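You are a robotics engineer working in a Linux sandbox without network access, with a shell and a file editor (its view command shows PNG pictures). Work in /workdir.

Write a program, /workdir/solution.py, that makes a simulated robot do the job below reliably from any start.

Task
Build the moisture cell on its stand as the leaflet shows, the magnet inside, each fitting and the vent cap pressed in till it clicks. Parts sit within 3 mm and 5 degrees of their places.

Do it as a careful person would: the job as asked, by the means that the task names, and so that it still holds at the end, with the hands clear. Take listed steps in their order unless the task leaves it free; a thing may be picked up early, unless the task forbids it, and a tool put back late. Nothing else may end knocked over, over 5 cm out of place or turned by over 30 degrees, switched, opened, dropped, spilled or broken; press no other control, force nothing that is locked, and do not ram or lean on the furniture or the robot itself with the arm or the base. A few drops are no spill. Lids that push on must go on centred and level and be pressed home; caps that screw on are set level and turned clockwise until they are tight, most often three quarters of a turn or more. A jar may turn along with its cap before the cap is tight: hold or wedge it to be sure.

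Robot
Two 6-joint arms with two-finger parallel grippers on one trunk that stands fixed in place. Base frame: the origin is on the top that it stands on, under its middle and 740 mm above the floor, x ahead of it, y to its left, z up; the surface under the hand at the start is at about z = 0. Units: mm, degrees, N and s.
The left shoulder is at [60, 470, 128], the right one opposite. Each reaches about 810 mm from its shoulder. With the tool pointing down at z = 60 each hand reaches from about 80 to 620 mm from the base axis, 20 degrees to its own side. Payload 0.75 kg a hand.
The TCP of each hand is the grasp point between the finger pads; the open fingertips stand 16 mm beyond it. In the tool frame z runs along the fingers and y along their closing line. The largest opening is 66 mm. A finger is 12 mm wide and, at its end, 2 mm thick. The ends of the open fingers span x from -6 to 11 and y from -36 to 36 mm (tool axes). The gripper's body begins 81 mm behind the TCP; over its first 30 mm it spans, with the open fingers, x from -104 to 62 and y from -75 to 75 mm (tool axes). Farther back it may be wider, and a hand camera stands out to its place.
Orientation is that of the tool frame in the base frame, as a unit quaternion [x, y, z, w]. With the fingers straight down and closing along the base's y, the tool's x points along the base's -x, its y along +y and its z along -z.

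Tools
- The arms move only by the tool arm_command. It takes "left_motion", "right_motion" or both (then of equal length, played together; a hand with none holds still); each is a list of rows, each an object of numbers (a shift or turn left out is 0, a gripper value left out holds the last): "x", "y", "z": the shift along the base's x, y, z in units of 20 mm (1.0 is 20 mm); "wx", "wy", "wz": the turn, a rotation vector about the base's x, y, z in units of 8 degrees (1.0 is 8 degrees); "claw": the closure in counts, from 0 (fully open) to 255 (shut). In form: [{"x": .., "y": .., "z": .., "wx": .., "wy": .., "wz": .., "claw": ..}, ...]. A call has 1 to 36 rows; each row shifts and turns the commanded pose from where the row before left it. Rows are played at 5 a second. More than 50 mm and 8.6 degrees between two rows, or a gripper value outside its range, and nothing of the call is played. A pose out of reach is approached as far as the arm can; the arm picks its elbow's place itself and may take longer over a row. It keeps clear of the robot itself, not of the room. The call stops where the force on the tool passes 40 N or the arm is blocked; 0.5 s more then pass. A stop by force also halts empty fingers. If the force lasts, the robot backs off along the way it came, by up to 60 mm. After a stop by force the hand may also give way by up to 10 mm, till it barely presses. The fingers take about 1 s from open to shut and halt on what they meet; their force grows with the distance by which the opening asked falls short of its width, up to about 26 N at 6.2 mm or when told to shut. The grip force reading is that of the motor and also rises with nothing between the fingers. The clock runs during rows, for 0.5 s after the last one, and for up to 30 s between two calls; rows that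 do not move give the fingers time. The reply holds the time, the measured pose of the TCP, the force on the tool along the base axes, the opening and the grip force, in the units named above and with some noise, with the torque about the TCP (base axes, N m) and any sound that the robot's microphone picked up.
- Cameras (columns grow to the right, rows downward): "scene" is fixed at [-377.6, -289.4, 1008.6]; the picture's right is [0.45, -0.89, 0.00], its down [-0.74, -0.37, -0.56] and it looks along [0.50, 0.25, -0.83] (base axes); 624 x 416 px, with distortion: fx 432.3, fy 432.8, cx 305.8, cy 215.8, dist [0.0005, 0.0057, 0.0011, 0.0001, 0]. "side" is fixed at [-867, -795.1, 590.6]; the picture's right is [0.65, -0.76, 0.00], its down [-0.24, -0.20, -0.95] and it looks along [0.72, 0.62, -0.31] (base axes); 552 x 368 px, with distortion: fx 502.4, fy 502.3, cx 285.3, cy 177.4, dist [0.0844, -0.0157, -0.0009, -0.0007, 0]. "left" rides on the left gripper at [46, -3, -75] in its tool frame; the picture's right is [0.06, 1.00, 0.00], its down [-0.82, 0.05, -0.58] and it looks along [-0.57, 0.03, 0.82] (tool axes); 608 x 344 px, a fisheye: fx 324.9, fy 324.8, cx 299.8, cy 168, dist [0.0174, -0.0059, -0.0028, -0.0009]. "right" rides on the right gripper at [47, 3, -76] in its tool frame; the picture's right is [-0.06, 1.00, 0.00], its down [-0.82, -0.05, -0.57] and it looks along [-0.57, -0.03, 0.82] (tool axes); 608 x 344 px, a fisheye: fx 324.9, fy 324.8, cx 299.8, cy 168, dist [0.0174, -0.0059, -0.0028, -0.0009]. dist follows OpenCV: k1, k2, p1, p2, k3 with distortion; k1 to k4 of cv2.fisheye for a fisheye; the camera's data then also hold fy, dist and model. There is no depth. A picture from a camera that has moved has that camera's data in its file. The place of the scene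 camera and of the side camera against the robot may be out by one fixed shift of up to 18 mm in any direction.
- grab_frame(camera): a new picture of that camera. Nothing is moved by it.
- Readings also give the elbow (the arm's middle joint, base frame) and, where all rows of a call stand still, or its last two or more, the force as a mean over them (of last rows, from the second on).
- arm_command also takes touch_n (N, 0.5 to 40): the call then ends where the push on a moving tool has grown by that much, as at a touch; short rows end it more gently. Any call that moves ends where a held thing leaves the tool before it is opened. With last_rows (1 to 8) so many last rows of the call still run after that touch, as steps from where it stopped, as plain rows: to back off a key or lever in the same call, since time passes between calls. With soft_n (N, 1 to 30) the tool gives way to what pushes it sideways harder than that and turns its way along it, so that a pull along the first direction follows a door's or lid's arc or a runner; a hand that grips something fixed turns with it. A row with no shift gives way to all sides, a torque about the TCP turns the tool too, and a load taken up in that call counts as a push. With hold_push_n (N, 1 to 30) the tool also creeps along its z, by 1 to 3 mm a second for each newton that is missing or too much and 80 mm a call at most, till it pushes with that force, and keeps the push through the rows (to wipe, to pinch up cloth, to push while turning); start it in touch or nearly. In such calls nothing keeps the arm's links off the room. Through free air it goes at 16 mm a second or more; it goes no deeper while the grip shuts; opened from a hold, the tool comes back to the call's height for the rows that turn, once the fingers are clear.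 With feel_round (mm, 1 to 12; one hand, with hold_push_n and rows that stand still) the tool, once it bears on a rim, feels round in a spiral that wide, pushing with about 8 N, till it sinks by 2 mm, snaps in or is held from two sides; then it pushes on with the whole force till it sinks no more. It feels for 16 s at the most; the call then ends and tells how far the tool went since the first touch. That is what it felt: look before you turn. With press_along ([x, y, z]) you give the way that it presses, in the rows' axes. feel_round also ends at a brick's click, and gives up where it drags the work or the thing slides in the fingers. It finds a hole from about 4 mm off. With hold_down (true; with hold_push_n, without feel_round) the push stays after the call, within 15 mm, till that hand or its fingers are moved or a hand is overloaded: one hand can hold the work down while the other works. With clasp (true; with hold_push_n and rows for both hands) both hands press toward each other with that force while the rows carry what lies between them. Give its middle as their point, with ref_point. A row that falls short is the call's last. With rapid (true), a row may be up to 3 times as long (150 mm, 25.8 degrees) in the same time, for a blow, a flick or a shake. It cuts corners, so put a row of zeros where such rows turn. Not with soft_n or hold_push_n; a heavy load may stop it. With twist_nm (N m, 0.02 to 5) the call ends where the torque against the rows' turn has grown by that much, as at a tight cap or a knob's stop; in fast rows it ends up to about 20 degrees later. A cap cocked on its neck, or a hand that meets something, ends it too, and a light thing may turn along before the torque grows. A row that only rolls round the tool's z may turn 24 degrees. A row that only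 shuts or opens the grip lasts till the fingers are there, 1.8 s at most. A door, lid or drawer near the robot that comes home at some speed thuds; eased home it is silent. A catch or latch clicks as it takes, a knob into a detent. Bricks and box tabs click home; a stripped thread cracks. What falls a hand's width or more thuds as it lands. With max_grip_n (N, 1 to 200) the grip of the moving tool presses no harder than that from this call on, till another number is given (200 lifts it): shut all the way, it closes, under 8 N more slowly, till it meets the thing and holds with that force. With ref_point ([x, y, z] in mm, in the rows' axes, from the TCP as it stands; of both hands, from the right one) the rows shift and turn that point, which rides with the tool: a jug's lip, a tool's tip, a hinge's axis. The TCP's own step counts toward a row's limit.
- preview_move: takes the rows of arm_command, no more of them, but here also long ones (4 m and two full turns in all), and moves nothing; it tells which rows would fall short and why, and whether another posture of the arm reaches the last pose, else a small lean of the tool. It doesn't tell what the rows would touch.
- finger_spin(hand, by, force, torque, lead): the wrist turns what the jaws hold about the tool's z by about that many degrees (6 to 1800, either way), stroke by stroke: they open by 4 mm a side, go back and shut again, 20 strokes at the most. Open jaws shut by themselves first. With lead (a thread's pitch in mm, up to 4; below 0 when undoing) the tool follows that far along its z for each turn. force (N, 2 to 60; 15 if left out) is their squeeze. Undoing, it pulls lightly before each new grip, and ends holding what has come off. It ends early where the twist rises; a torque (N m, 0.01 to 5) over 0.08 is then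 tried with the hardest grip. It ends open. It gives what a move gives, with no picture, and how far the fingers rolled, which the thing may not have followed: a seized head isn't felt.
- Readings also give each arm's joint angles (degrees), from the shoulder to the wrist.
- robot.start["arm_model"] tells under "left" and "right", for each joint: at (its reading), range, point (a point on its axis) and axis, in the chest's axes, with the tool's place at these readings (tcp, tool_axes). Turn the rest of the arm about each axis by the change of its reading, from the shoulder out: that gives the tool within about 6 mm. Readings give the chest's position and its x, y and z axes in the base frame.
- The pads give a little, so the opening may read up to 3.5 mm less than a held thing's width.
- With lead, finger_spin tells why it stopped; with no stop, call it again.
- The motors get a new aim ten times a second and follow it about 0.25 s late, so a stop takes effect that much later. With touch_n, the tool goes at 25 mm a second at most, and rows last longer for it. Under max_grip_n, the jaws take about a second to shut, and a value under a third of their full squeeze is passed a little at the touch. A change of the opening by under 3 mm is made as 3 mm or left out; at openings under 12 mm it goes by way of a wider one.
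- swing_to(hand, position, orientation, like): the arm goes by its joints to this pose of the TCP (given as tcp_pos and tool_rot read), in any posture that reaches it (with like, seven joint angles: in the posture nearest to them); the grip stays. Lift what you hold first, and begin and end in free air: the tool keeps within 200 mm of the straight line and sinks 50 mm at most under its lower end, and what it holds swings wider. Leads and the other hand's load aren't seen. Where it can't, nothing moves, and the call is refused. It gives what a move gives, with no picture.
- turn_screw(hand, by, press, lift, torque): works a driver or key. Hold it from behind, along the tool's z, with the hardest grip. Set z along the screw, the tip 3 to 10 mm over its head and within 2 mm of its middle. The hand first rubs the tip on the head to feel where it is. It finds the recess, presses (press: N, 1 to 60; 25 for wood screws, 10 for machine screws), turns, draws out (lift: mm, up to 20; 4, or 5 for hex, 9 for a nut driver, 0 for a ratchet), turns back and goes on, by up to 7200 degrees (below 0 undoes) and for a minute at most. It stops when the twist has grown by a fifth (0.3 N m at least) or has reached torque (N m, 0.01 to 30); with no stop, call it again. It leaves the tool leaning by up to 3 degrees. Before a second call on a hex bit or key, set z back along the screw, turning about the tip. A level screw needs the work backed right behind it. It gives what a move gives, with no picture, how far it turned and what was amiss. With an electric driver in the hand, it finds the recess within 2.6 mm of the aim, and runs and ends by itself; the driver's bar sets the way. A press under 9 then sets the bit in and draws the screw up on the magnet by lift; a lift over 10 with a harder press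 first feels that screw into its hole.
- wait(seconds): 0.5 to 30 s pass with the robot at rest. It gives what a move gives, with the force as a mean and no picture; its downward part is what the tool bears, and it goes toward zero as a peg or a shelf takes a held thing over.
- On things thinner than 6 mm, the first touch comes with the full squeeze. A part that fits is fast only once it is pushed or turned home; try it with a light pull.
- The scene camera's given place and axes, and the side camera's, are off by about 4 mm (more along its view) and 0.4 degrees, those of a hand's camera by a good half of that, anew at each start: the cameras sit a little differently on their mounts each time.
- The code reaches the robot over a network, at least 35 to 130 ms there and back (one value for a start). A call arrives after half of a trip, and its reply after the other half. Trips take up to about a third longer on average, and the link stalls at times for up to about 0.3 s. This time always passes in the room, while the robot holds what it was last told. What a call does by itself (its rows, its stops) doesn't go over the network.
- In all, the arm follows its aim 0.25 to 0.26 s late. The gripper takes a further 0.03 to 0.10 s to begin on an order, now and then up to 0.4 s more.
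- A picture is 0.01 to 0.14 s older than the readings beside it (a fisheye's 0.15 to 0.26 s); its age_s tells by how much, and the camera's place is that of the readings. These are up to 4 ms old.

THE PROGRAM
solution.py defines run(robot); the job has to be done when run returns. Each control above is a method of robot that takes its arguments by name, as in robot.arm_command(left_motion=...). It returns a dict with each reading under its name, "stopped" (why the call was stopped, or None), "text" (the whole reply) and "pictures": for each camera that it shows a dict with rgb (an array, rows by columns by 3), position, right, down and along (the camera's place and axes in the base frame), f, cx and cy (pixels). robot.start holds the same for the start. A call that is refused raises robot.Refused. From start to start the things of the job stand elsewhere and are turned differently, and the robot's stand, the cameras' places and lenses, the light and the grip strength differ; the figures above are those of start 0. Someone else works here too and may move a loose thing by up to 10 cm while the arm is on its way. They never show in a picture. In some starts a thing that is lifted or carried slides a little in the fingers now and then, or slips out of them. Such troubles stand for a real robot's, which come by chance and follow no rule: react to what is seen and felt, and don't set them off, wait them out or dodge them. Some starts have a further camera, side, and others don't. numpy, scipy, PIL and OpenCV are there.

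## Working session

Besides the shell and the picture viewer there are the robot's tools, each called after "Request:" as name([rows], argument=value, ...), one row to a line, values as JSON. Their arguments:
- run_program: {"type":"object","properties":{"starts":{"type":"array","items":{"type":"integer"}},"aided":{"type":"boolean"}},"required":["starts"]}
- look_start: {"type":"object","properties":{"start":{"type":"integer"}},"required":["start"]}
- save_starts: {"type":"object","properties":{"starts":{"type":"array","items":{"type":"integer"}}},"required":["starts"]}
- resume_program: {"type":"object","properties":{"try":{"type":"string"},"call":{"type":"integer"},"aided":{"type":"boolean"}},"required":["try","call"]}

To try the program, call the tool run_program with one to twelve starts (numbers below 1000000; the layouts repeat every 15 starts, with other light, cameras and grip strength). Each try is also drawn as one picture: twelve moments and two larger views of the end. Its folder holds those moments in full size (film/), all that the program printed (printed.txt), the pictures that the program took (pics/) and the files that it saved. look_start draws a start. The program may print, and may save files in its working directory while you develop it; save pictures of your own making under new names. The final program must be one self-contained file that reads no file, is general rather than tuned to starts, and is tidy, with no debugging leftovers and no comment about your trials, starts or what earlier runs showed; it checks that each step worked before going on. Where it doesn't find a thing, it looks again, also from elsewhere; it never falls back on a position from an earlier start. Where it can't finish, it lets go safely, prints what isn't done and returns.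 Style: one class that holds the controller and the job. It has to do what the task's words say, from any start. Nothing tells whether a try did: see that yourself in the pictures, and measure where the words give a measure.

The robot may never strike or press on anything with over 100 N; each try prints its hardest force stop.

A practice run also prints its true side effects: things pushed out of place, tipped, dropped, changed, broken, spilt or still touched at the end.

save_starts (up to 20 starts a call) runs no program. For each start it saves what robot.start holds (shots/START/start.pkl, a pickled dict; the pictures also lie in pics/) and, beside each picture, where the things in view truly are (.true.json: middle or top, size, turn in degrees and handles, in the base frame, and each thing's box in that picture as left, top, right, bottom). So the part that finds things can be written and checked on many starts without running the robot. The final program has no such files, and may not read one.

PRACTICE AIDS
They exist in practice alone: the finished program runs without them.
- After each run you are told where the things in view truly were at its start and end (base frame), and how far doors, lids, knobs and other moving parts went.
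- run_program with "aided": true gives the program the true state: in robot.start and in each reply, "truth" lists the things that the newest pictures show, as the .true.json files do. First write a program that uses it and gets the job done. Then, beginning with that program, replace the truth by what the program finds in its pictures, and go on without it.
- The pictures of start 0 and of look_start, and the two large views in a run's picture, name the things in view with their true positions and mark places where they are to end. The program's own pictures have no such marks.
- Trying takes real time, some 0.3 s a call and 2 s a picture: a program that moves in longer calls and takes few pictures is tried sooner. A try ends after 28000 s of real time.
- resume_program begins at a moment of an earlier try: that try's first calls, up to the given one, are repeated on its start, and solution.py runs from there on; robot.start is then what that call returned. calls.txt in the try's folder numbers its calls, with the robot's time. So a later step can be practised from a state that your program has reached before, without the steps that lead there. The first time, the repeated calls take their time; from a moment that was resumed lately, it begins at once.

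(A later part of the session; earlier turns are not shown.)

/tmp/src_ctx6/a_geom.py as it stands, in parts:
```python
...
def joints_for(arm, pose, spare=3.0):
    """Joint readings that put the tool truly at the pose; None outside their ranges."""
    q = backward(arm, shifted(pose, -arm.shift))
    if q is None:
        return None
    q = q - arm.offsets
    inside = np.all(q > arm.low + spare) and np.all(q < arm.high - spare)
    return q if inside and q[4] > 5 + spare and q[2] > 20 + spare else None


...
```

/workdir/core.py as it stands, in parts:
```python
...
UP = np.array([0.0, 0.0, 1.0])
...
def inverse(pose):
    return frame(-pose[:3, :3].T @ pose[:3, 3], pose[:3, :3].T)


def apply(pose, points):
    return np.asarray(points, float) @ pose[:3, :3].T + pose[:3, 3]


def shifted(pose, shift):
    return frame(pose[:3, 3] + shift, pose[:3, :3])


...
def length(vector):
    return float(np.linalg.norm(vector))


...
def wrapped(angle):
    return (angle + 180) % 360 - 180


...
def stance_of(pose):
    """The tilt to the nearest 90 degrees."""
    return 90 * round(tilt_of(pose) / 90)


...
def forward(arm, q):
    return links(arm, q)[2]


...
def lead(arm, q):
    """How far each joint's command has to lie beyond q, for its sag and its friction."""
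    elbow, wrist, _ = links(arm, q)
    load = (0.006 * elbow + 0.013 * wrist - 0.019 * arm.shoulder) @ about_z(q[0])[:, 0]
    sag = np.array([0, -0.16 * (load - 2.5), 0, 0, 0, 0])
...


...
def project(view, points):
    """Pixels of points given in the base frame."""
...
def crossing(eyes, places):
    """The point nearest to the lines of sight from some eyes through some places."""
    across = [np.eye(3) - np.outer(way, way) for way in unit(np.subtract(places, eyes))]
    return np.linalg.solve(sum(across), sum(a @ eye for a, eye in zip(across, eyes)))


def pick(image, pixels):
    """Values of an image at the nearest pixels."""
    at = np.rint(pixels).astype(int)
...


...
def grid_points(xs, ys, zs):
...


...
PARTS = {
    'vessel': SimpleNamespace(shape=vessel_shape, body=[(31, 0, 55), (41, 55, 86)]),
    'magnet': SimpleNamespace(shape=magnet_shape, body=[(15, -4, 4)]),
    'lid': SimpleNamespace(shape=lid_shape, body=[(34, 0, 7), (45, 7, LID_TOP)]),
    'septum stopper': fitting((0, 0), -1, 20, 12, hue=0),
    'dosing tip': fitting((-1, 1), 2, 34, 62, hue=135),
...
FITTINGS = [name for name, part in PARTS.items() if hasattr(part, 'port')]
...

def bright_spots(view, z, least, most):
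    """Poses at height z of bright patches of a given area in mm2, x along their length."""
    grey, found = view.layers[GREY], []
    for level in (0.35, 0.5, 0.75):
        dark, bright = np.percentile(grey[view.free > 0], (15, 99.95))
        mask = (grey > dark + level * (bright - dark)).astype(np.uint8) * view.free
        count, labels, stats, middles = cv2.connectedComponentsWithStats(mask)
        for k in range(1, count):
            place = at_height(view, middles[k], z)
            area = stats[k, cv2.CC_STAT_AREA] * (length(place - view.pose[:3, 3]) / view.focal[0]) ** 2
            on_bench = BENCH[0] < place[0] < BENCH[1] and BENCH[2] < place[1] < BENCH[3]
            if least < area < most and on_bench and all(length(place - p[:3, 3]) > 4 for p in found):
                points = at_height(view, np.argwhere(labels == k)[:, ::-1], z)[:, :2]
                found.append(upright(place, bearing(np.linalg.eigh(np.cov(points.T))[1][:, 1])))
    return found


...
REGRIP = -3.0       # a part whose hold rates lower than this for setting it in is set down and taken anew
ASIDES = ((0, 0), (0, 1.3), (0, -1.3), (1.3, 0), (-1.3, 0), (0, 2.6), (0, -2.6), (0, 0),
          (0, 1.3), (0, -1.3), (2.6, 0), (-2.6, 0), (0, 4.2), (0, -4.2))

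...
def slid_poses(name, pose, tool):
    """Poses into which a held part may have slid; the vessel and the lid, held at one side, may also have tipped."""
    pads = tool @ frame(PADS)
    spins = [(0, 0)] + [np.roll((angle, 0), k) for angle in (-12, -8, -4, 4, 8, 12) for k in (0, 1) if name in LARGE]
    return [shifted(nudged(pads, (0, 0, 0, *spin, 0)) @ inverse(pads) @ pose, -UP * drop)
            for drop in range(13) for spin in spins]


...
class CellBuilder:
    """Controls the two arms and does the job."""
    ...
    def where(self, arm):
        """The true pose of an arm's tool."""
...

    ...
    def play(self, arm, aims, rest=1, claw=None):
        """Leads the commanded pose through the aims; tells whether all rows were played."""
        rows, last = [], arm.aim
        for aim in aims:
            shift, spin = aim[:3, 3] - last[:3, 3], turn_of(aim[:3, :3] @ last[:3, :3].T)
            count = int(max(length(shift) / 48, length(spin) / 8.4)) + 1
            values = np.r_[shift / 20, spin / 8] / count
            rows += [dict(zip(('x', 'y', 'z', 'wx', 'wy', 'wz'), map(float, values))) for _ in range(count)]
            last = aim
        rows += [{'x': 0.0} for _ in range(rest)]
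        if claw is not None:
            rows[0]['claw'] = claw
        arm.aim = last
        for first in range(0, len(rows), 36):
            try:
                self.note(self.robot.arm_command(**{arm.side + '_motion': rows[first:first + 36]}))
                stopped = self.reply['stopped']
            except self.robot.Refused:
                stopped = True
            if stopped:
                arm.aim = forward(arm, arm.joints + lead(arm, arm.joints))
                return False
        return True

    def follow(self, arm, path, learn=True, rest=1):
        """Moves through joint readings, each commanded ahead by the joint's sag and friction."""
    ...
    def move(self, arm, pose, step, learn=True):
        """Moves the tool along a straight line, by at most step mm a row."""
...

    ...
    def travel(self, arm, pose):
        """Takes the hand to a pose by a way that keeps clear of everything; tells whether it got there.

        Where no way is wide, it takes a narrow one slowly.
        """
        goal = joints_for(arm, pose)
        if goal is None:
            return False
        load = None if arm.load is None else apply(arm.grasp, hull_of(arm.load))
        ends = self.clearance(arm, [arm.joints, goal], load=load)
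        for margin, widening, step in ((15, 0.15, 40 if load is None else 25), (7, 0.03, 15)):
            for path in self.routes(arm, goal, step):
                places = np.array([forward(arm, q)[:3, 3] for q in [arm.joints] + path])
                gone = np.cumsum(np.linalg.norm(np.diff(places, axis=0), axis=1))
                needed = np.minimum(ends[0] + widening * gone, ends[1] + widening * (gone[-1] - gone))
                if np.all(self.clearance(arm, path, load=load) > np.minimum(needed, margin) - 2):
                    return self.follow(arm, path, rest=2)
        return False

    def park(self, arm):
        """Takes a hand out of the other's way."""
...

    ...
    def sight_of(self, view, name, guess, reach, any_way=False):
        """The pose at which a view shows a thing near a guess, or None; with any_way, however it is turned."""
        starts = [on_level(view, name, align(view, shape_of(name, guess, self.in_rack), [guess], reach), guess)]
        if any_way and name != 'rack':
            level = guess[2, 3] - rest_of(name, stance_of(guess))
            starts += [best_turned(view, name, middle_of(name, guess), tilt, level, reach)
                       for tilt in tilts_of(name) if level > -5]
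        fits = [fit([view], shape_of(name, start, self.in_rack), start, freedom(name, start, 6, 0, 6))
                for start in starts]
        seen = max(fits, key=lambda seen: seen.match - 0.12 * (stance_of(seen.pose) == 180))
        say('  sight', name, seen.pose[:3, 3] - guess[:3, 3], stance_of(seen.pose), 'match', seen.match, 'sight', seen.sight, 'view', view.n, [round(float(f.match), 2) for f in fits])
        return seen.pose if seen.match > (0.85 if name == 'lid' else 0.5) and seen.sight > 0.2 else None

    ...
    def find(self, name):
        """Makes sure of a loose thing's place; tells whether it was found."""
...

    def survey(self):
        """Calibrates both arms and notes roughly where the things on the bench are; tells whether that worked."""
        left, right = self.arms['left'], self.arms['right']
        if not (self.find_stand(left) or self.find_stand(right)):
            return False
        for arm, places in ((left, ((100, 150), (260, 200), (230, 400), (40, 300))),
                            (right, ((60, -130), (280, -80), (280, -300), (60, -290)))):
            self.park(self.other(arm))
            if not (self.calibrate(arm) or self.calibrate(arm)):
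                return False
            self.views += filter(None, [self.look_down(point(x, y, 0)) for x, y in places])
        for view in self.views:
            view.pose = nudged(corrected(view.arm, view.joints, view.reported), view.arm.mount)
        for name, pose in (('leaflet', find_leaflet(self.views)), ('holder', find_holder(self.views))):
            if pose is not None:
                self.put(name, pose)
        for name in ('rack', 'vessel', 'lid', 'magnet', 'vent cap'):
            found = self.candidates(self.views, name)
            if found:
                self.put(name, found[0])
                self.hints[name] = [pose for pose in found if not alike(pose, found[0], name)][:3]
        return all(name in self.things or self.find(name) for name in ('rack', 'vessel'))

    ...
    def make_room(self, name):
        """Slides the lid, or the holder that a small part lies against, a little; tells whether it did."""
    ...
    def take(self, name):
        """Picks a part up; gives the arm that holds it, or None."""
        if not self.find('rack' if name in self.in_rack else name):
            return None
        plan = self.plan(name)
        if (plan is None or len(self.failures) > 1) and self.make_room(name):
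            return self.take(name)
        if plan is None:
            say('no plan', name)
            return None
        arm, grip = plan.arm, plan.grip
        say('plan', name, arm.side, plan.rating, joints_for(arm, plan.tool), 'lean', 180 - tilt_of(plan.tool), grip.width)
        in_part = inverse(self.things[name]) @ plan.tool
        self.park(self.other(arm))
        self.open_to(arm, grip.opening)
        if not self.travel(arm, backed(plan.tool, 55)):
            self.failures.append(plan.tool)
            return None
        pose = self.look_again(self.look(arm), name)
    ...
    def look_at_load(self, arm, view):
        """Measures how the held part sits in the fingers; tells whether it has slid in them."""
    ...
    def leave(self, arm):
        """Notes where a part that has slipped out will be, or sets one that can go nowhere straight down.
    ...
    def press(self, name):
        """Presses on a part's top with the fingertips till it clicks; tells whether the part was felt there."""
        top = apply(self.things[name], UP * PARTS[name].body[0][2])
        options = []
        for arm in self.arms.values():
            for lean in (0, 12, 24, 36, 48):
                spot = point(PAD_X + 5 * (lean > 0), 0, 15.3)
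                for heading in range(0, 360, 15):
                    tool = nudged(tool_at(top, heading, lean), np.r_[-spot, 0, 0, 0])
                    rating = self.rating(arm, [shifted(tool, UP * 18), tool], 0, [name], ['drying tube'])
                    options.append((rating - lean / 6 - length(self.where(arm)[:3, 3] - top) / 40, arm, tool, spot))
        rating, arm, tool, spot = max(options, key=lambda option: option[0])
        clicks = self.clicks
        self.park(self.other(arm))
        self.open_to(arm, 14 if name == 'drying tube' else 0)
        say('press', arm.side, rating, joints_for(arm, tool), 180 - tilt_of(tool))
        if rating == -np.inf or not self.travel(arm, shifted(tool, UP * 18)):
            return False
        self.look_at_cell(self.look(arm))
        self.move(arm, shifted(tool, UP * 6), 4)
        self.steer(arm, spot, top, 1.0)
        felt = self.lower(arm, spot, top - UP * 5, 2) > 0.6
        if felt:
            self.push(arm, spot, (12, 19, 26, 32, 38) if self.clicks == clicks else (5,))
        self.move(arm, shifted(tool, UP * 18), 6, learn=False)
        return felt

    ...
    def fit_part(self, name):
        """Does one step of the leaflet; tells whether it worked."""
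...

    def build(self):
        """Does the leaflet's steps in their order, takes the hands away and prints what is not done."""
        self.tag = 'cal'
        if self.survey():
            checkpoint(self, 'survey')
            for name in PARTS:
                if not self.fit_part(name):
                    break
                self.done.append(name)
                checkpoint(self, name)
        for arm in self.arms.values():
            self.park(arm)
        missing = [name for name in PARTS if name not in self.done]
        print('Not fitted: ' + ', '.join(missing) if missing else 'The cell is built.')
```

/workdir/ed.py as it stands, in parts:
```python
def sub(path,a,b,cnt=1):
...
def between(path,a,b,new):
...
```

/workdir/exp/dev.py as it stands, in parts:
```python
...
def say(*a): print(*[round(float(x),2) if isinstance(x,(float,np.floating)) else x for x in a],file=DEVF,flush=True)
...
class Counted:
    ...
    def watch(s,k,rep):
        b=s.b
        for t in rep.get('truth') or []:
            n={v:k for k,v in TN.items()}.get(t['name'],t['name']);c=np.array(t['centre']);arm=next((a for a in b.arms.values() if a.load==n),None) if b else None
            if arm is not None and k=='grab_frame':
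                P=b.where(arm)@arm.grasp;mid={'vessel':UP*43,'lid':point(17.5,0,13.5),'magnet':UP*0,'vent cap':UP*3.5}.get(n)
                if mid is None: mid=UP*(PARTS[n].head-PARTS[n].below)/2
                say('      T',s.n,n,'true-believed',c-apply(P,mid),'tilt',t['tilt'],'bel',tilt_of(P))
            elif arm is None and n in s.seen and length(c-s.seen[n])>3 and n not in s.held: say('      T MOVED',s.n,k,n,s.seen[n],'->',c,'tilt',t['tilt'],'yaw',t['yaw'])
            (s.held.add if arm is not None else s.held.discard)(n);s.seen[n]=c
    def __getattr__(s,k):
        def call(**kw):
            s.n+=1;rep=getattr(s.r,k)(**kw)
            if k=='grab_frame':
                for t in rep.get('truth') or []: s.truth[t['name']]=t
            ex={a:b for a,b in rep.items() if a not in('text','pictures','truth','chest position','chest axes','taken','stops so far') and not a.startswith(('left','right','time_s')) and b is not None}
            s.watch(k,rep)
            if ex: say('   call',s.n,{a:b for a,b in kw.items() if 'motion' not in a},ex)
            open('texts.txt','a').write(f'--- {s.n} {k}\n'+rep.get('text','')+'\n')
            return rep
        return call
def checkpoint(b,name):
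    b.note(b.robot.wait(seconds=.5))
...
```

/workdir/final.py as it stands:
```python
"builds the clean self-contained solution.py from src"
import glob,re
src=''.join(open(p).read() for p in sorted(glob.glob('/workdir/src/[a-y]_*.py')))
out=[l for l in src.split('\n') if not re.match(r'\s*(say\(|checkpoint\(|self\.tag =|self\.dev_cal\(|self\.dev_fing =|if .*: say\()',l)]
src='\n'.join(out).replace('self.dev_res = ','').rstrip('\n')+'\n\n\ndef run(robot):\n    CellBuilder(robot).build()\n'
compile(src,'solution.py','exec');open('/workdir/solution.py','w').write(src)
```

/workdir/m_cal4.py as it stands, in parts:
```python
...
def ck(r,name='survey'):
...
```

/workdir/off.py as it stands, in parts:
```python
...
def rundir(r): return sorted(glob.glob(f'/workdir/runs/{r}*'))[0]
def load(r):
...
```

```bash
cd /workdir; cat > /tmp/t5.py <<'E'
from m_cal4 import *
def plays(r):
    f=open(rundir(r)+'/plays.pkl','rb');P=[]
    while True:
        try:P.append(pickle.load(f))
        except EOFError:return P
b=ck('027','dropped');a=b.arms['right'];print('lag',a.lag)
for r,lo,hi in (('027',316,332),('028',326,336)):
  for p in plays(r):
    if lo<p['n']<hi and p['side']=='right': print(r,p['n'],p['q'],p['aim']-p['q'],p['read'][:3,3],forward(a,p['aim'])[:3,3]-p['read'][:3,3],p['F'],p['ok'])
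for r in ('023_start6','024_start17','024_start28','024_start21'):
  P=plays(r);k=[i for i,p in enumerate(P) if not p['ok']][:2]
  for i in k:
    for p in [p for p in P[i-1:i+12] if p['side']==P[i]['side']][:5]: print(r,p['n'],p['aim']-p['q'],p['read'][:3,3],p['F'],p['ok'])
    print()
E
PYTHONPATH=.:$PYTHONPATH python3 /tmp/t5.py; grep -h "out of reach" runs/028*/texts.txt | cut -c55-230 | awk 'NR<=6||NR%200==0'; grep -h "^stopped" runs/02[34]*/texts.txt | sed 's/[0-9]\+/#/g' | sort | uniq -c
```

```text
lag [-0.2 -0.5  1.7  0.4 -2.2 -1.1]
027 317 [  40.6    3.0  129.0   14.9   53.6 -125.4] [-0.4 -0.1  0.9  0.5 -1.6 -1.1] [ 247.6 -254.8   28.7] [ 1.0 -1.4 -3.0] [1.0, 0.3, 2.1] True
027 318 [  40.6    3.3  129.1   15.0   53.2 -125.4] [-0.4 -0.0  0.9  0.6 -1.6 -1.3] [ 247.5 -254.9   26.9] [ 0.7 -1.3 -3.6] [-0.2, 0.4, 1.7] True
027 319 [  40.5    3.4  129.2   15.6   53.2 -125.9] [-0.4 -0.1  0.8 -0.1 -1.6 -0.9] [ 246.2 -254.0   26.4] [ 2.0 -2.2 -3.1] [-0.54, 0.07, 2.89] True
027 320 [  40.5    0.5  127.4   14.3   57.5 -124.1] [-0.5 -1.3  0.5 -0.2 -1.7 -0.4] [ 248.4 -254.1   48.1] [ 6.1  0.4  4.3] [0.5, 0.9, -3.6] True
027 322 [ 52.7  13.6 109.5  48.9  72.7 -30.1] [ 0.1 -0.4  1.2  0.1 -1.8 -0.6] [164.5 -95.7 104.2] [ 0.2 -0.7 -4.4] [1.7, 1.8, -0.3] False
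027 323 [ 52.9  13.3 109.3  49.4  73.5 -29.5] [-0.1 -0.1  1.4 -0.3 -2.6 -1.2] [161.2 -95.1 108.8] [ 3.5 -1.3 -9.0] [-1.42, 0.67, 3.42] True
027 324 [ 52.9   8.0 102.6  47.3  81.2 -20.4] [ 0.1 -1.6  1.6  0.4 -2.4 -1.2] [163.3 -92.7 174.9] [-0.4  0.1  1.4] [-0.1, 0.3, -3.1] True
027 327 [ 53.0   8.0 102.4  47.2  81.3 -20.3] [ 0.0 -1.5  1.9  0.4 -2.5 -1.3] [163.3 -92.3 176.3] [-0.4 -0.3  0.0] [0.78, 1.14, -1.96] True
027 328 [ 61.5  22.8  50.0  -0.3 113.2   0.1] [ 0.5 -2.4  4.8 -0.9 -4.2  0.6] [269.0 -86.4 271.3] [-1.2 -0.4 -5.6] [-3.32, -6.8, -3.7] True
027 330 [ 48.0  -2.5  84.2  -1.1 103.1   1.0] [ 0.4 -2.3  3.4 -0.9 -2.9  0.9] [ 281.0 -229.6  274.1] [-2.7 -4.4 -4.4] [3.23, 4.15, 2.41] True
028 327 [ 53.0   7.7 102.8  47.5  81.0 -20.5] [ 0.0 -1.3  1.4  0.2 -2.2 -1.1] [162.3 -92.8 176.3] [ 0.6  0.2  0.0] [0.67, 1.19, -1.99] True
028 328 [58.6 21.6 75.0 -0.3 89.6 -0.3] [ 0.4 -0.8  2.0 -0.8 -3.2  1.0] [291.1 -93.0 151.5] [ 0.7  2.4 -4.2] [-1.84, -3.85, -0.89] True
028 330 [ 59.6  21.7  79.6   6.8  75.3  98.3] [ 0.4 -0.7  0.7 -0.4 -0.8  1.1] [279.4 -50.4 128.0] [-1.7  0.4  1.9] [3.21, 5.32, 0.31] True
028 332 [ 59.6  21.7  79.5   6.9  75.5  98.8] [ 0.4 -0.7  0.8 -0.5 -1.1  0.6] [278.8 -50.9 128.3] [-1.1  0.9  1.6] [1.73, 2.31, -0.48] True
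028 333 [ 61.6  24.0  84.3  -1.9  68.3 142.9] [ 0.1  0.6  0.4 -0.1 -0.8  1.0] [290.5 -56.5  84.6] [-0.3  0.5 -6.9] [0.93, 0.51, 2.33] True
028 335 [ 61.4  27.4  87.4  -1.8  62.2 141.8] [-0.6  1.1  0.0  0.5 -0.7 -0.2] [291.5 -56.8  41.4] [ 3.2 -1.1 -9.1] [-0.4, 0.7, 2.3] True
023_start6 103 [-0.2  1.4  0.1 -0.0 -0.9  0.0] [  90.0 -316.6   34.2] [0.7, 0.2, 2.6] True
023_start6 104 [-0.2  1.3  0.2 -0.0 -0.8  0.1] [  89.7 -317.7   29.4] [0.8, -1.5, 5.2] False
023_start6 105 [-0.2  1.3  0.2 -0.0 -0.8  0.1] [  89.7 -317.7   29.4] [1.5, -0.8, 4.6] False
023_start6 106 [-0.2  1.3  0.2 -0.0 -0.8  0.1] [  89.7 -317.7   29.4] [0.8, -2.0, 5.8] False
023_start6 107 [-0.2  1.3  0.2 -0.0 -0.8  0.1] [  89.7 -317.6   29.4] [1.4, -1.0, 5.9] False

023_start6 104 [-0.2  1.3  0.2 -0.0 -0.8  0.1] [  89.7 -317.7   29.4] [0.8, -1.5, 5.2] False
023_start6 105 [-0.2  1.3  0.2 -0.0 -0.8  0.1] [  89.7 -317.7   29.4] [1.5, -0.8, 4.6] False
023_start6 106 [-0.2  1.3  0.2 -0.0 -0.8  0.1] [  89.7 -317.7   29.4] [0.8, -2.0, 5.8] False
023_start6 107 [-0.2  1.3  0.2 -0.0 -0.8  0.1] [  89.7 -317.6   29.4] [1.4, -1.0, 5.9] False
023_start6 108 [-0.2  1.3  0.2 -0.0 -0.8  0.1] [  89.7 -317.6   29.4] [0.7, -0.4, 5.8] False

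024_start17 143 [-0.8  1.4 -0.2  1.1 -0.4 -1.4] [ 165.5  267.1   39.0] [0.69, -0.19, 2.53] True
024_start17 144 [-1.0  0.5 -0.9  1.0 -0.2 -1.4] [ 164.9  266.1   74.2] [-0.1, -0.6, 0.5] False
024_start17 145 [-0.9  0.4 -0.9  0.9 -0.3 -1.3] [ 165.0  266.2   74.0] [-0.3, 1.03, 0.36] True
024_start17 146 [-1.0  0.0 -1.4  0.8 -0.1 -1.1] [ 163.8  268.5  124.8] [-0.3, 0.0, -3.2] True
024_start17 147 [-0.9  0.0 -1.2  0.7 -0.4 -0.9] [ 163.8  268.4  125.7] [0.08, 0.71, -2.53] True

024_start28 687 [ 0.5 -1.5  0.1 -0.7 -0.1  0.7] [170.0 -13.4 296.1] [1.3, 1.9, -0.1] True
024_start28 688 [ 0.6 -0.1  0.3 -1.0 -0.2  0.4] [ 179.3 -144.0  104.9] [0.6, 0.5, 0.9] False
024_start28 689 [ 0.5 -0.1  0.3 -0.6 -0.2 -0.0] [ 180.1 -144.0  105.1] [0.64, 0.36, 0.46] True
024_start28 690 [ 0.7 -0.9 -0.2 -0.7  0.1  0.1] [ 165.7 -143.9  161.0] [-0.4, 0.7, -3.5] True
024_start28 691 [ 0.6 -1.0 -0.1 -0.5 -0.1 -0.2] [ 165.2 -143.6  161.5] [0.48, -0.01, -2.22] True

024_start28 778 [ 0.2  1.2  4.8 -0.7 -1.6 -0.9] [170.9 -12.3 284.3] [0.12, -1.72, 29.95] True
024_start28 779 [-0.0 -3.4  2.9 -0.7 -2.5 -0.9] [171.2 -12.3 284.8] [0.87, 2.79, 40.53] False
024_start28 780 [ 0.3 -3.2  2.8 -1.1 -2.5 -0.9] [169.0  -3.6 289.8] [-1.8, -8.7, -4.2] True
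024_start28 781 [ 0.3 -3.2  2.9 -1.1 -2.5 -0.9] [168.9  -3.4 290.0] [-1.49, -6.82, -4.19] True
024_start28 782 [-0.2 -4.5  3.5 -1.0 -2.7 -0.9] [169.4  -4.4 290.0] [0.66, 3.49, 0.5] True

can: row 1 (row 1: the arm is stretched; short by 8.0 mm and 1.0 degrees)
can: row 4 (row 4: the arm is stretched; short by 9.0 mm and 8.0 degrees)
can: row 1 (row 1: the arm is stretched; short by 22.0 mm and 7.0 degrees)
can: row 3 (row 3: the arm is stretched; short by 18.0 mm and 6.0 degrees)
can: row 12 (row 12: joint 5 at its end (1 is at the shoulder); short by 6.0 mm and 6.0 degrees)
can: row 3 (row 3: joint 5 at its end (1 is at the shoulder); short by 10.0 mm and 6.0 degrees)
can: row 1 (row 1: the arm would meet the robot's body; short by 25.0 mm and 2.0 degrees)
can: row 1 (row 1: the arm would meet the robot's body; short by 27.0 mm and 2.0 degrees)
can: row 1 (row 1: the arm would meet the robot's body; short by 13.0 mm and 5.0 degrees)
can: row 1 (row 1: the arm would meet the robot's body; short by 47.0 mm and 2.0 degrees)
can: row 1 (row 1: the arm would meet the robot's body; short by 24.0 mm and 8.0 degrees)
can: row 1 (row 1: the arm would meet the robot's body; short by 7.0 mm and 0.0 degrees)
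can: row 1 (row 1: the arm would meet the robot's body; short by 28.0 mm and 8.0 degrees)
      1 stopped in row # (left hand): the force on the tool passed its limit at # N (the readings are from after the stop); the commanded pose is now the measured one
      1 stopped in row # (left hand): the held thing left the tool; the commanded pose is now the measured one
     27 stopped in row # (right hand): the force on the tool passed its limit at # N (the readings are from after the stop); the commanded pose is now the measured one
      1 stopped in row # (right hand): the held thing left the tool; the commanded pose is now the measured one
```

```bash
cd /workdir; cat > /tmp/e4.py <<'E'
from ed import *
A='src/a_geom.py';C='src/c_things.py';D='src/d_control.py';F='src/f_find.py';G='src/g_handle.py';H='src/h_place.py';R='src/e_route.py'
sub(D,'''                stopped = self.reply['stopped']
''','''                stopped = self.reply['stopped'] or 'out of reach' in self.reply['text']
''')
sub(D,'''                arm.aim = forward(arm, arm.joints + lead(arm, arm.joints))
                return False
        return True
''','''                self.rebase(arm)
                return False
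        return True

    def rebase(self, arm):
        """Takes the commanded pose to be the one that holds the arm where it is."""
        arm.lag = np.zeros(6)
        arm.aim = forward(arm, arm.joints + lead(arm, arm.joints))
''')
sub(R,'''                    return self.follow(arm, path, rest=2)
        return False
''','''                    if not self.follow(arm, path, rest=2):
                        return False
                    if max(abs(arm.lag).max(), abs(goal - arm.joints).max()) > 2.4:
                        self.rebase(arm)
                    return length(self.where(arm)[:3, 3] - pose[:3, 3]) < 12 or self.move(arm, pose, 10)
        return False
''')
sub('src/b_vision.py','''    return np.linalg.solve(sum(across), sum(a @ eye for a, eye in zip(across, eyes)))''',
'''    stay = 1e-4 * np.eye(3)
    return np.linalg.solve(sum(across) + stay, sum(a @ eye for a, eye in zip(across, eyes)) + stay @ places[-1])''')
sub(C,'''def bright_spots(''','''def has_colour(view, name, pose):
    """Whether a view shows a coloured fitting's own colour at its head; other things always pass."""
    if name not in FITTINGS or PARTS[name].hue is None:
        return True
    spots = grid_points((-4, 0, 4), (-4, 0, 4), np.linspace(3, PARTS[name].head - 3, 5))
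    mean = pick(view.rgb, project(view, apply(pose, spots))).mean(0)
    hue, saturation, _ = cv2.cvtColor(mean[None, None], cv2.COLOR_RGB2HSV)[0, 0]
    return abs(wrapped(hue - PARTS[name].hue)) < 24 and saturation > 0.25


def bright_spots(''')
sub(F,'''        return seen.pose if seen.match > (0.85 if name == 'lid' else 0.5) and seen.sight > 0.2 else None''',
'''        least = 0.85 if name == 'lid' else 0.65 if stance_of(seen.pose) else 0.5
        return seen.pose if seen.match > least and seen.sight > 0.2 and has_colour(view, name, seen.pose) else None''')
sub(F,'''    def survey(self):''','''    def locate(self, name):
        """Finds a part, or the rack that it stands in; a fitting that shows nowhere else is sought in the rack."""
        if name not in self.in_rack and (self.find(name) or self.find(name)):
            return True
        if name in FITTINGS:
            self.in_rack.add(name)
        return name in FITTINGS and (self.find('rack') or self.find('rack'))

    def survey(self):''')
sub(G,'''        if not self.find('rack' if name in self.in_rack else name):
            return None
        plan = self.plan(name)
        if (plan is None or len(self.failures) > 1) and self.make_room(name):
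            return self.take(name)
        if plan is None:
            say('no plan', name)
            return None
''','''        plan = self.plan(name)
        if ((plan is None or len(self.failures) > 1) and self.make_room(name)) or plan is None:
            say('no plan or room made', name)
            return None
''')
sub(H,'''            clicks = self.clicks
            arm = self.take(name)
            misses = 0 if arm else misses + 1
            if misses in (2, 4) and name in FITTINGS:       # seek it out of the rack instead of in it, or the reverse
                self.in_rack ^= {name}
''','''            if not self.locate(name):
                return False
            clicks, arm = self.clicks, self.take(name)
            misses = 0 if arm else misses + 1
            if misses == 2:
                self.in_rack.discard(name)
''')
between(H,'    def build(self):',None,'''    def assemble(self):
        """Does the leaflet's steps in their order, as far as they work."""
        self.tag = 'cal'
        if self.survey():
            checkpoint(self, 'survey')
            for name in PARTS:
                if not self.fit_part(name):
                    break
                self.done.append(name)
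                checkpoint(self, name)

    def build(self):
        """Builds the cell, leaves the hands empty and clear of it, and prints what is not done."""
        try:
            self.assemble()
        except Exception as error:
            say('EXCEPTION', __import__('traceback').format_exc())
            print('Stopped by an error:', repr(error))
        for arm in self.arms.values():
            if arm.load is not None:
                self.leave(arm)
            self.park(arm)
        missing = [name for name in PARTS if name not in self.done]
        print('Not fitted: ' + ', '.join(missing) if missing else 'The cell is built.')
''')
sub(C,"(0, 2.6), (0, -2.6), (0, 0),\n          (0, 1.3), (0, -1.3), (2.6, 0), (-2.6, 0), (0, 4.2), (0, -4.2))","(0, 2.6), (0, -2.6), (0, 0))")
sub(C,"for drop in range(13) for spin in spins]","for drop in range(-8, 13) for spin in spins]")
sub('exp/dev.py',"            s.n+=1;rep=","            s.n+=1\n            if s.n==2200: raise RuntimeError('dev call budget')\n            rep=")
sub('exp/dev.py',"            s.watch(k,rep)\n","            s.watch(k,rep)\n            if 'out of reach' in rep.get('text',''): say('   SHORT',s.n,[l for l in rep['text'].split('\\n') if 'out of reach' in l][0][:170])\n")
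sub('exp/dev.py',"            elif arm is None and n in s.seen and","            elif arm is None and 'bottle' not in n and n in s.seen and")
open('/workdir/exp/dev.py','a').write('''
_rebase=CellBuilder.rebase
def rebase(self,arm):
    old=arm.aim;_rebase(self,arm);say('   rebase',self.robot.n,arm.side,arm.aim[:3,3]-old[:3,3],'q2',arm.joints[2])
CellBuilder.rebase=rebase
''')
E
PYTHONPATH=.:$PYTHONPATH python3 /tmp/e4.py; python3 final.py; python3 lint.py solution.py; python3 build.py dev recover
cat > /tmp/t6.py <<'E'
from m_cal4 import *
import core
core.say=lambda *a:None
def plays(r):
    f=open(rundir(r)+'/plays.pkl','rb');P=[]
    while True:
        try:P.append(pickle.load(f))
        except EOFError:return P
H={n:[] for n in FITTINGS};adopt=[];undo=[]
for r in sorted(glob.glob('runs/026*'))+sorted(glob.glob('runs/024*')):
    r=r[5:];P=plays(r)
    q2=np.array([p['q'][2] for p in P]);print(r,'min q2',q2.min().round(),P[q2.argmin()]['tag'],'n<35',(q2<35).sum(),'aim q2',min(p['aim'][2] for p in P if p['aim'] is not None).round(),end=' | ')
    V=load(r);seen=set()
    for k,v in enumerate(V[:-1]):
        if V[k+1].load==v.tag and v.load is None and v.tag in FITTINGS and PARTS[v.tag].hue is not None:
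            pose=v.things[v.tag];spots=grid_points((-4,0,4),(-4,0,4),np.linspace(3,PARTS[v.tag].head-3,5))
            m=pick(v.rgb,project(v,apply(pose,spots))).mean(0);H[v.tag].append(cv2.cvtColor(m[None,None],cv2.COLOR_RGB2HSV)[0,0]*[1,100,1])
        if v.load and v.load!='magnet' and v.load not in seen:
            seen.add(v.load);b=CellBuilder.__new__(CellBuilder);b.where=lambda a:v.tool
            for dz,L in((0,adopt),(-6.5,undo),(7.5,undo)):
                P0=v.tool@v.grasp;a=SimpleNamespace(load=v.load,grasp=inverse(v.tool)@shifted(P0,UP*dz));s=b.look_at_load(a,v);e=(v.tool@a.grasp)[:3,3]-P0[:3,3]
                if (dz==0 and s) or (dz and length(e)>3.5): L.append((r[-2:],v.load[:8],dz,bool(s),e.round().tolist()))
print()
for n,h in H.items():
    if h: h=np.array(h);h[:,0]=wrapped(h[:,0]-PARTS[n].hue);print(n,h.min(0),h.max(0))
print('adopted unslid',adopt);print('bad after fake slide',len(undo),[u for u in undo if u[3]]);print([u[:3] for u in undo if not u[3]])
E
PYTHONPATH=.:$PYTHONPATH python3 /tmp/t6.py
```

```text
026_start31 min q2 23.0 vent cap n<35 2 aim q2 31.0 | 026_start32 min q2 36.0 drying tube n<35 0 aim q2 34.0 | 026_start33 min q2 39.0 drying tube n<35 0 aim q2 40.0 | 026_start35 min q2 32.0 magnet n<35 2 aim q2 29.0 | 026_start36 min q2 37.0 lid n<35 0 aim q2 38.0 | 026_start39 min q2 39.0 cal n<35 0 aim q2 40.0 | 026_start40 min q2 29.0 magnet n<35 2 aim q2 26.0 | 026_start41 min q2 39.0 vent cap n<35 0 aim q2 38.0 | 026_start42 min q2 26.0 magnet n<35 5 aim q2 23.0 | 026_start43 min q2 34.0 platinum electrode n<35 1 aim q2 33.0 | 024_start16 min q2 38.0 cal n<35 0 aim q2 38.0 | 024_start17 min q2 52.0 magnet n<35 0 aim q2 51.0 | 024_start18 min q2 39.0 platinum electrode n<35 0 aim q2 40.0 | 024_start20 min q2 30.0 magnet n<35 2 aim q2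 28.0 | 024_start21 min q2 59.0 vessel n<35 0 aim q2 58.0 | 024_start23 min q2 24.0 septum stopper n<35 10 aim q2 27.0 | 024_start24 min q2 35.0 septum stopper n<35 1 aim q2 33.0 | 024_start26 min q2 38.0 drying tube n<35 0 aim q2 38.0 | 024_start28 min q2 34.0 platinum electrode n<35 2 aim q2 34.0 | 
septum stopper [ -8.3  46.1 137.5] [  10.5   70.1  211.0]
dosing tip [-11.1  41.5  99.1] [   5.4   63.2  183.2]
drain tip [ -0.6  50.6 152.3] [  11.4   82.5  239.8]
platinum electrode [ -1.3  52.7 123.5] [   5.3   72.1  250.6]
adopted unslid [('39', 'vessel', 0, True, [-13.0, -1.0, -12.0]), ('43', 'drying t', 0, True, [-0.0, -1.0, 6.0]), ('18', 'drying t', 0, True, [1.0, -1.0, 3.0]), ('20', 'platinum', 0, True, [0.0, 0.0, 4.0]), ('23', 'vent cap', 0, True, [0.0, 0.0, 4.0])]
bad after fake slide 41 [('39', 'vessel', -6.5, True, [-13.0, -1.0, -12.0]), ('39', 'vessel', 7.5, True, [-17.0, -2.0, -9.0]), ('40', 'vessel', -6.5, True, [-1.0, 7.0, -3.0]), ('43', 'vessel', 7.5, True, [-2.0, 3.0, 0.0]), ('43', 'vent cap', 7.5, True, [0.0, 0.0, 16.0]), ('16', 'vessel', 7.5, True, [1.0, 4.0, -2.0]), ('20', 'vessel', -6.5, True, [-5.0, -6.0, -4.0]), ('20', 'platinum', 7.5, True, [-0.0, 0.0, 4.0]), ('21', 'vessel', -6.5, True, [1.0, 4.0, -3.0]), ('21', 'vessel', 7.5, True, [2.0, 3.0, -3.0]), ('23', 'vessel', -6.5, True, [-5.0, 3.0, 0.0]), ('23', 'vent cap', 7.5, True, [-0.0, 0.0, 4.0]), ('24', 'vessel', -6.5, True, [-5.0, -3.0, 1.0]), ('24', 'vessel', 7.5, True, [-1.0, 3.0, -4.0]), ('26', 'vessel', 7.5, True, [-4.0, 2.0, -2.0])]
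[('31', 'vessel', -6.5), ('33', 'vessel', -6.5), ('35', 'drying t', -6.5), ('35', 'drying t', 7.5), ('36', 'drying t', -6.5), ('36', 'drying t', 7.5), ('40', 'drying t', -6.5), ('40', 'drying t', 7.5), ('42', 'vessel', -6.5), ('42', 'dosing t', -6.5), ('42', 'dosing t', 7.5), ('42', 'drying t', 7.5), ('43', 'drying t', -6.5), ('43', 'drying t', 7.5), ('43', 'vent cap', -6.5), ('20', 'drying t', 7.5), ('23', 'dosing t', -6.5), ('23', 'dosing t', 7.5), ('23', 'drying t', -6.5), ('23', 'drying t', 7.5), ('24', 'dosing t', -6.5), ('24', 'dosing t', 7.5), ('24', 'drying t', -6.5), ('24', 'drying t', 7.5), ('28', 'vent cap', -6.5), ('28', 'vent cap', 7.5)]
```

```bash
cd /workdir; cat > /tmp/e5.py <<'E'
from ed import *
sub('src/c_things.py',"for drop in range(-8, 13) for spin in spins]","for drop in range(13) for spin in spins]")
sub('src/a_geom.py',"q[2] > 20 + spare","q[2] > 26 + spare")
E
PYTHONPATH=.:$PYTHONPATH python3 /tmp/e5.py; python3 build.py dev recover; cat m_plan.py
```

```text
from fake import *
from off import truth
import time,core
core.say=lambda *a:None
HOLD={5:(61,-126,91),11:(66,-225,91),13:(71,-188,101)}
def setup(s):
    b=CellBuilder(Fake(s));tr=truth(s);c=lambda n:np.array(tr[n]['centre'])*[1,1,0]
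    b.things['stand']=upright((155,{4:-100}.get(s,100 if s in(5,7,8,9,10,12,14) else 0),0))
    b.put('rack',upright(c('fitting holder'),tr['fitting holder']['yaw']))
    b.put('holder',upright((*HOLD[s][:2],0),HOLD[s][2]) if s in HOLD else upright(c('small parts holder'),tr['small parts holder']['yaw']+180))
    y=tr['leaflet']['yaw']+90;b.put('leaflet',upright(c('leaflet')-96*about_z(y)[:,0],y))
    b.put('vessel',upright(c('titration vessel')))
    y=tr['cell lid']['yaw']+90;b.put('lid',upright(c('cell lid')-17.5*about_z(y)[:,0],y))
    b.put('magnet',upright(tr['stirring magnet']['centre'],tr['stirring magnet']['yaw']))
    b.put('vent cap',upright(c('vent cap')+UP*8.5))
    return b
if __name__=='__main__':
  for s in map(int,sys.argv[1:]):
    b=setup(s);o=[];t=time.time()
    for n in PARTS:
        p=b.plan(n)
        o.append(f"{n[:4]}:"+('NONE' if p is None else f"{p.arm.side[0]} {p.rating:.0f} l{np.degrees(np.arcsin(-p.grip.tool[2,0])):.0f}"+(f" w{p.grip.width} c{p.grip.cost:.0f} h{b.placing(p.arm,n,p.grip.tool,p.grip.width)[1][2,3]:.0f}" if n=='magnet' else '')))
        if p and b.placing(p.arm,n,p.grip.tool,p.grip.width)[0]<=REGRIP:
            a=p.arm;a.load,a.grip,a.grasp=n,p.grip,inverse(p.grip.tool);t1=time.time();P=b.free_place(a);a.load=None;b.things[n]=P;p=b.plan(n)
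            o.append(f"REGRIP {P[:2,3]} {bearing(P[:3,0]):.0f} {time.time()-t1:.0f}s -> {p.rating:.0f}")
        b.things[n]=b.seat_of(n)
        if n=='magnet': del b.things[n]
        if n in b.in_rack: b.in_rack.remove(n)
    print(s,' | '.join(o),'%.0fs'%(time.time()-t),flush=True)
```

Request:
resume_program(try="027_start31", call=326, aided=true)

```text
start 31: the program ran to its end; ended at 1780 s after 618 calls; force stops 0; side effects: none; picture: runs/029_start31/film.png
truly, at the start (base frame, mm): titration vessel middle [162.0, 133.0, 43.0], turned -59.0 degrees; cell lid middle [39.0, 287.0, 14.0], turned 179.0 degrees; stirring magnet middle [-3.0, -192.0, 4.0], turned 91.0 degrees; septum stopper middle [169.0, -194.0, 96.0], turned 82.0 degrees; dosing tip middle [153.0, -306.0, 78.0], turned 82.0 degrees; drain tip middle [163.0, -231.0, 72.0], turned 82.0 degrees; platinum electrode middle [174.0, -157.0, 85.0], turned 82.0 degrees; drying tube middle [158.0, -269.0, 128.0], turned 82.0 degrees; vent cap middle [246.0, -259.0, 12.0], turned 63.0 degrees; fitting holder middle [163.0, -231.0, 46.0], turned -98.0 degrees; leaflet middle [451.0, 220.0, 133.0], turned -70.0 degrees; small parts holder middle [60.0, -225.0, 11.0], turned -90.0 degrees; bottle cap middle [725.0, 507.0, 227.0], turned -93.0 degrees
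truly, at the end (base frame, mm): titration vessel middle [155.0, 0.0, 105.0], turned -66.0 degrees; cell lid middle [172.0, 1.0, 154.0], turned -91.0 degrees; stirring magnet middle [154.0, 9.0, 70.0], turned 115.0 degrees; septum stopper middle [154.0, 1.0, 164.0], turned -105.0 degrees; dosing tip middle [138.0, 18.0, 146.0], turned 176.0 degrees; drain tip middle [138.0, -15.0, 140.0], turned 103.0 degrees; platinum electrode middle [171.0, 17.0, 153.0], turned 142.0 degrees; drying tube middle [170.0, -15.0, 196.0], turned -123.0 degrees; vent cap middle [73.0, -116.0, 12.0], turned 5.0 degrees; small parts holder middle [60.0, -225.0, 11.0], turned -90.0 degrees; fitting holder middle [163.0, -228.0, 46.0], turned -98.0 degrees; leaflet middle [451.0, 220.0, 133.0], turned -70.0 degrees
```

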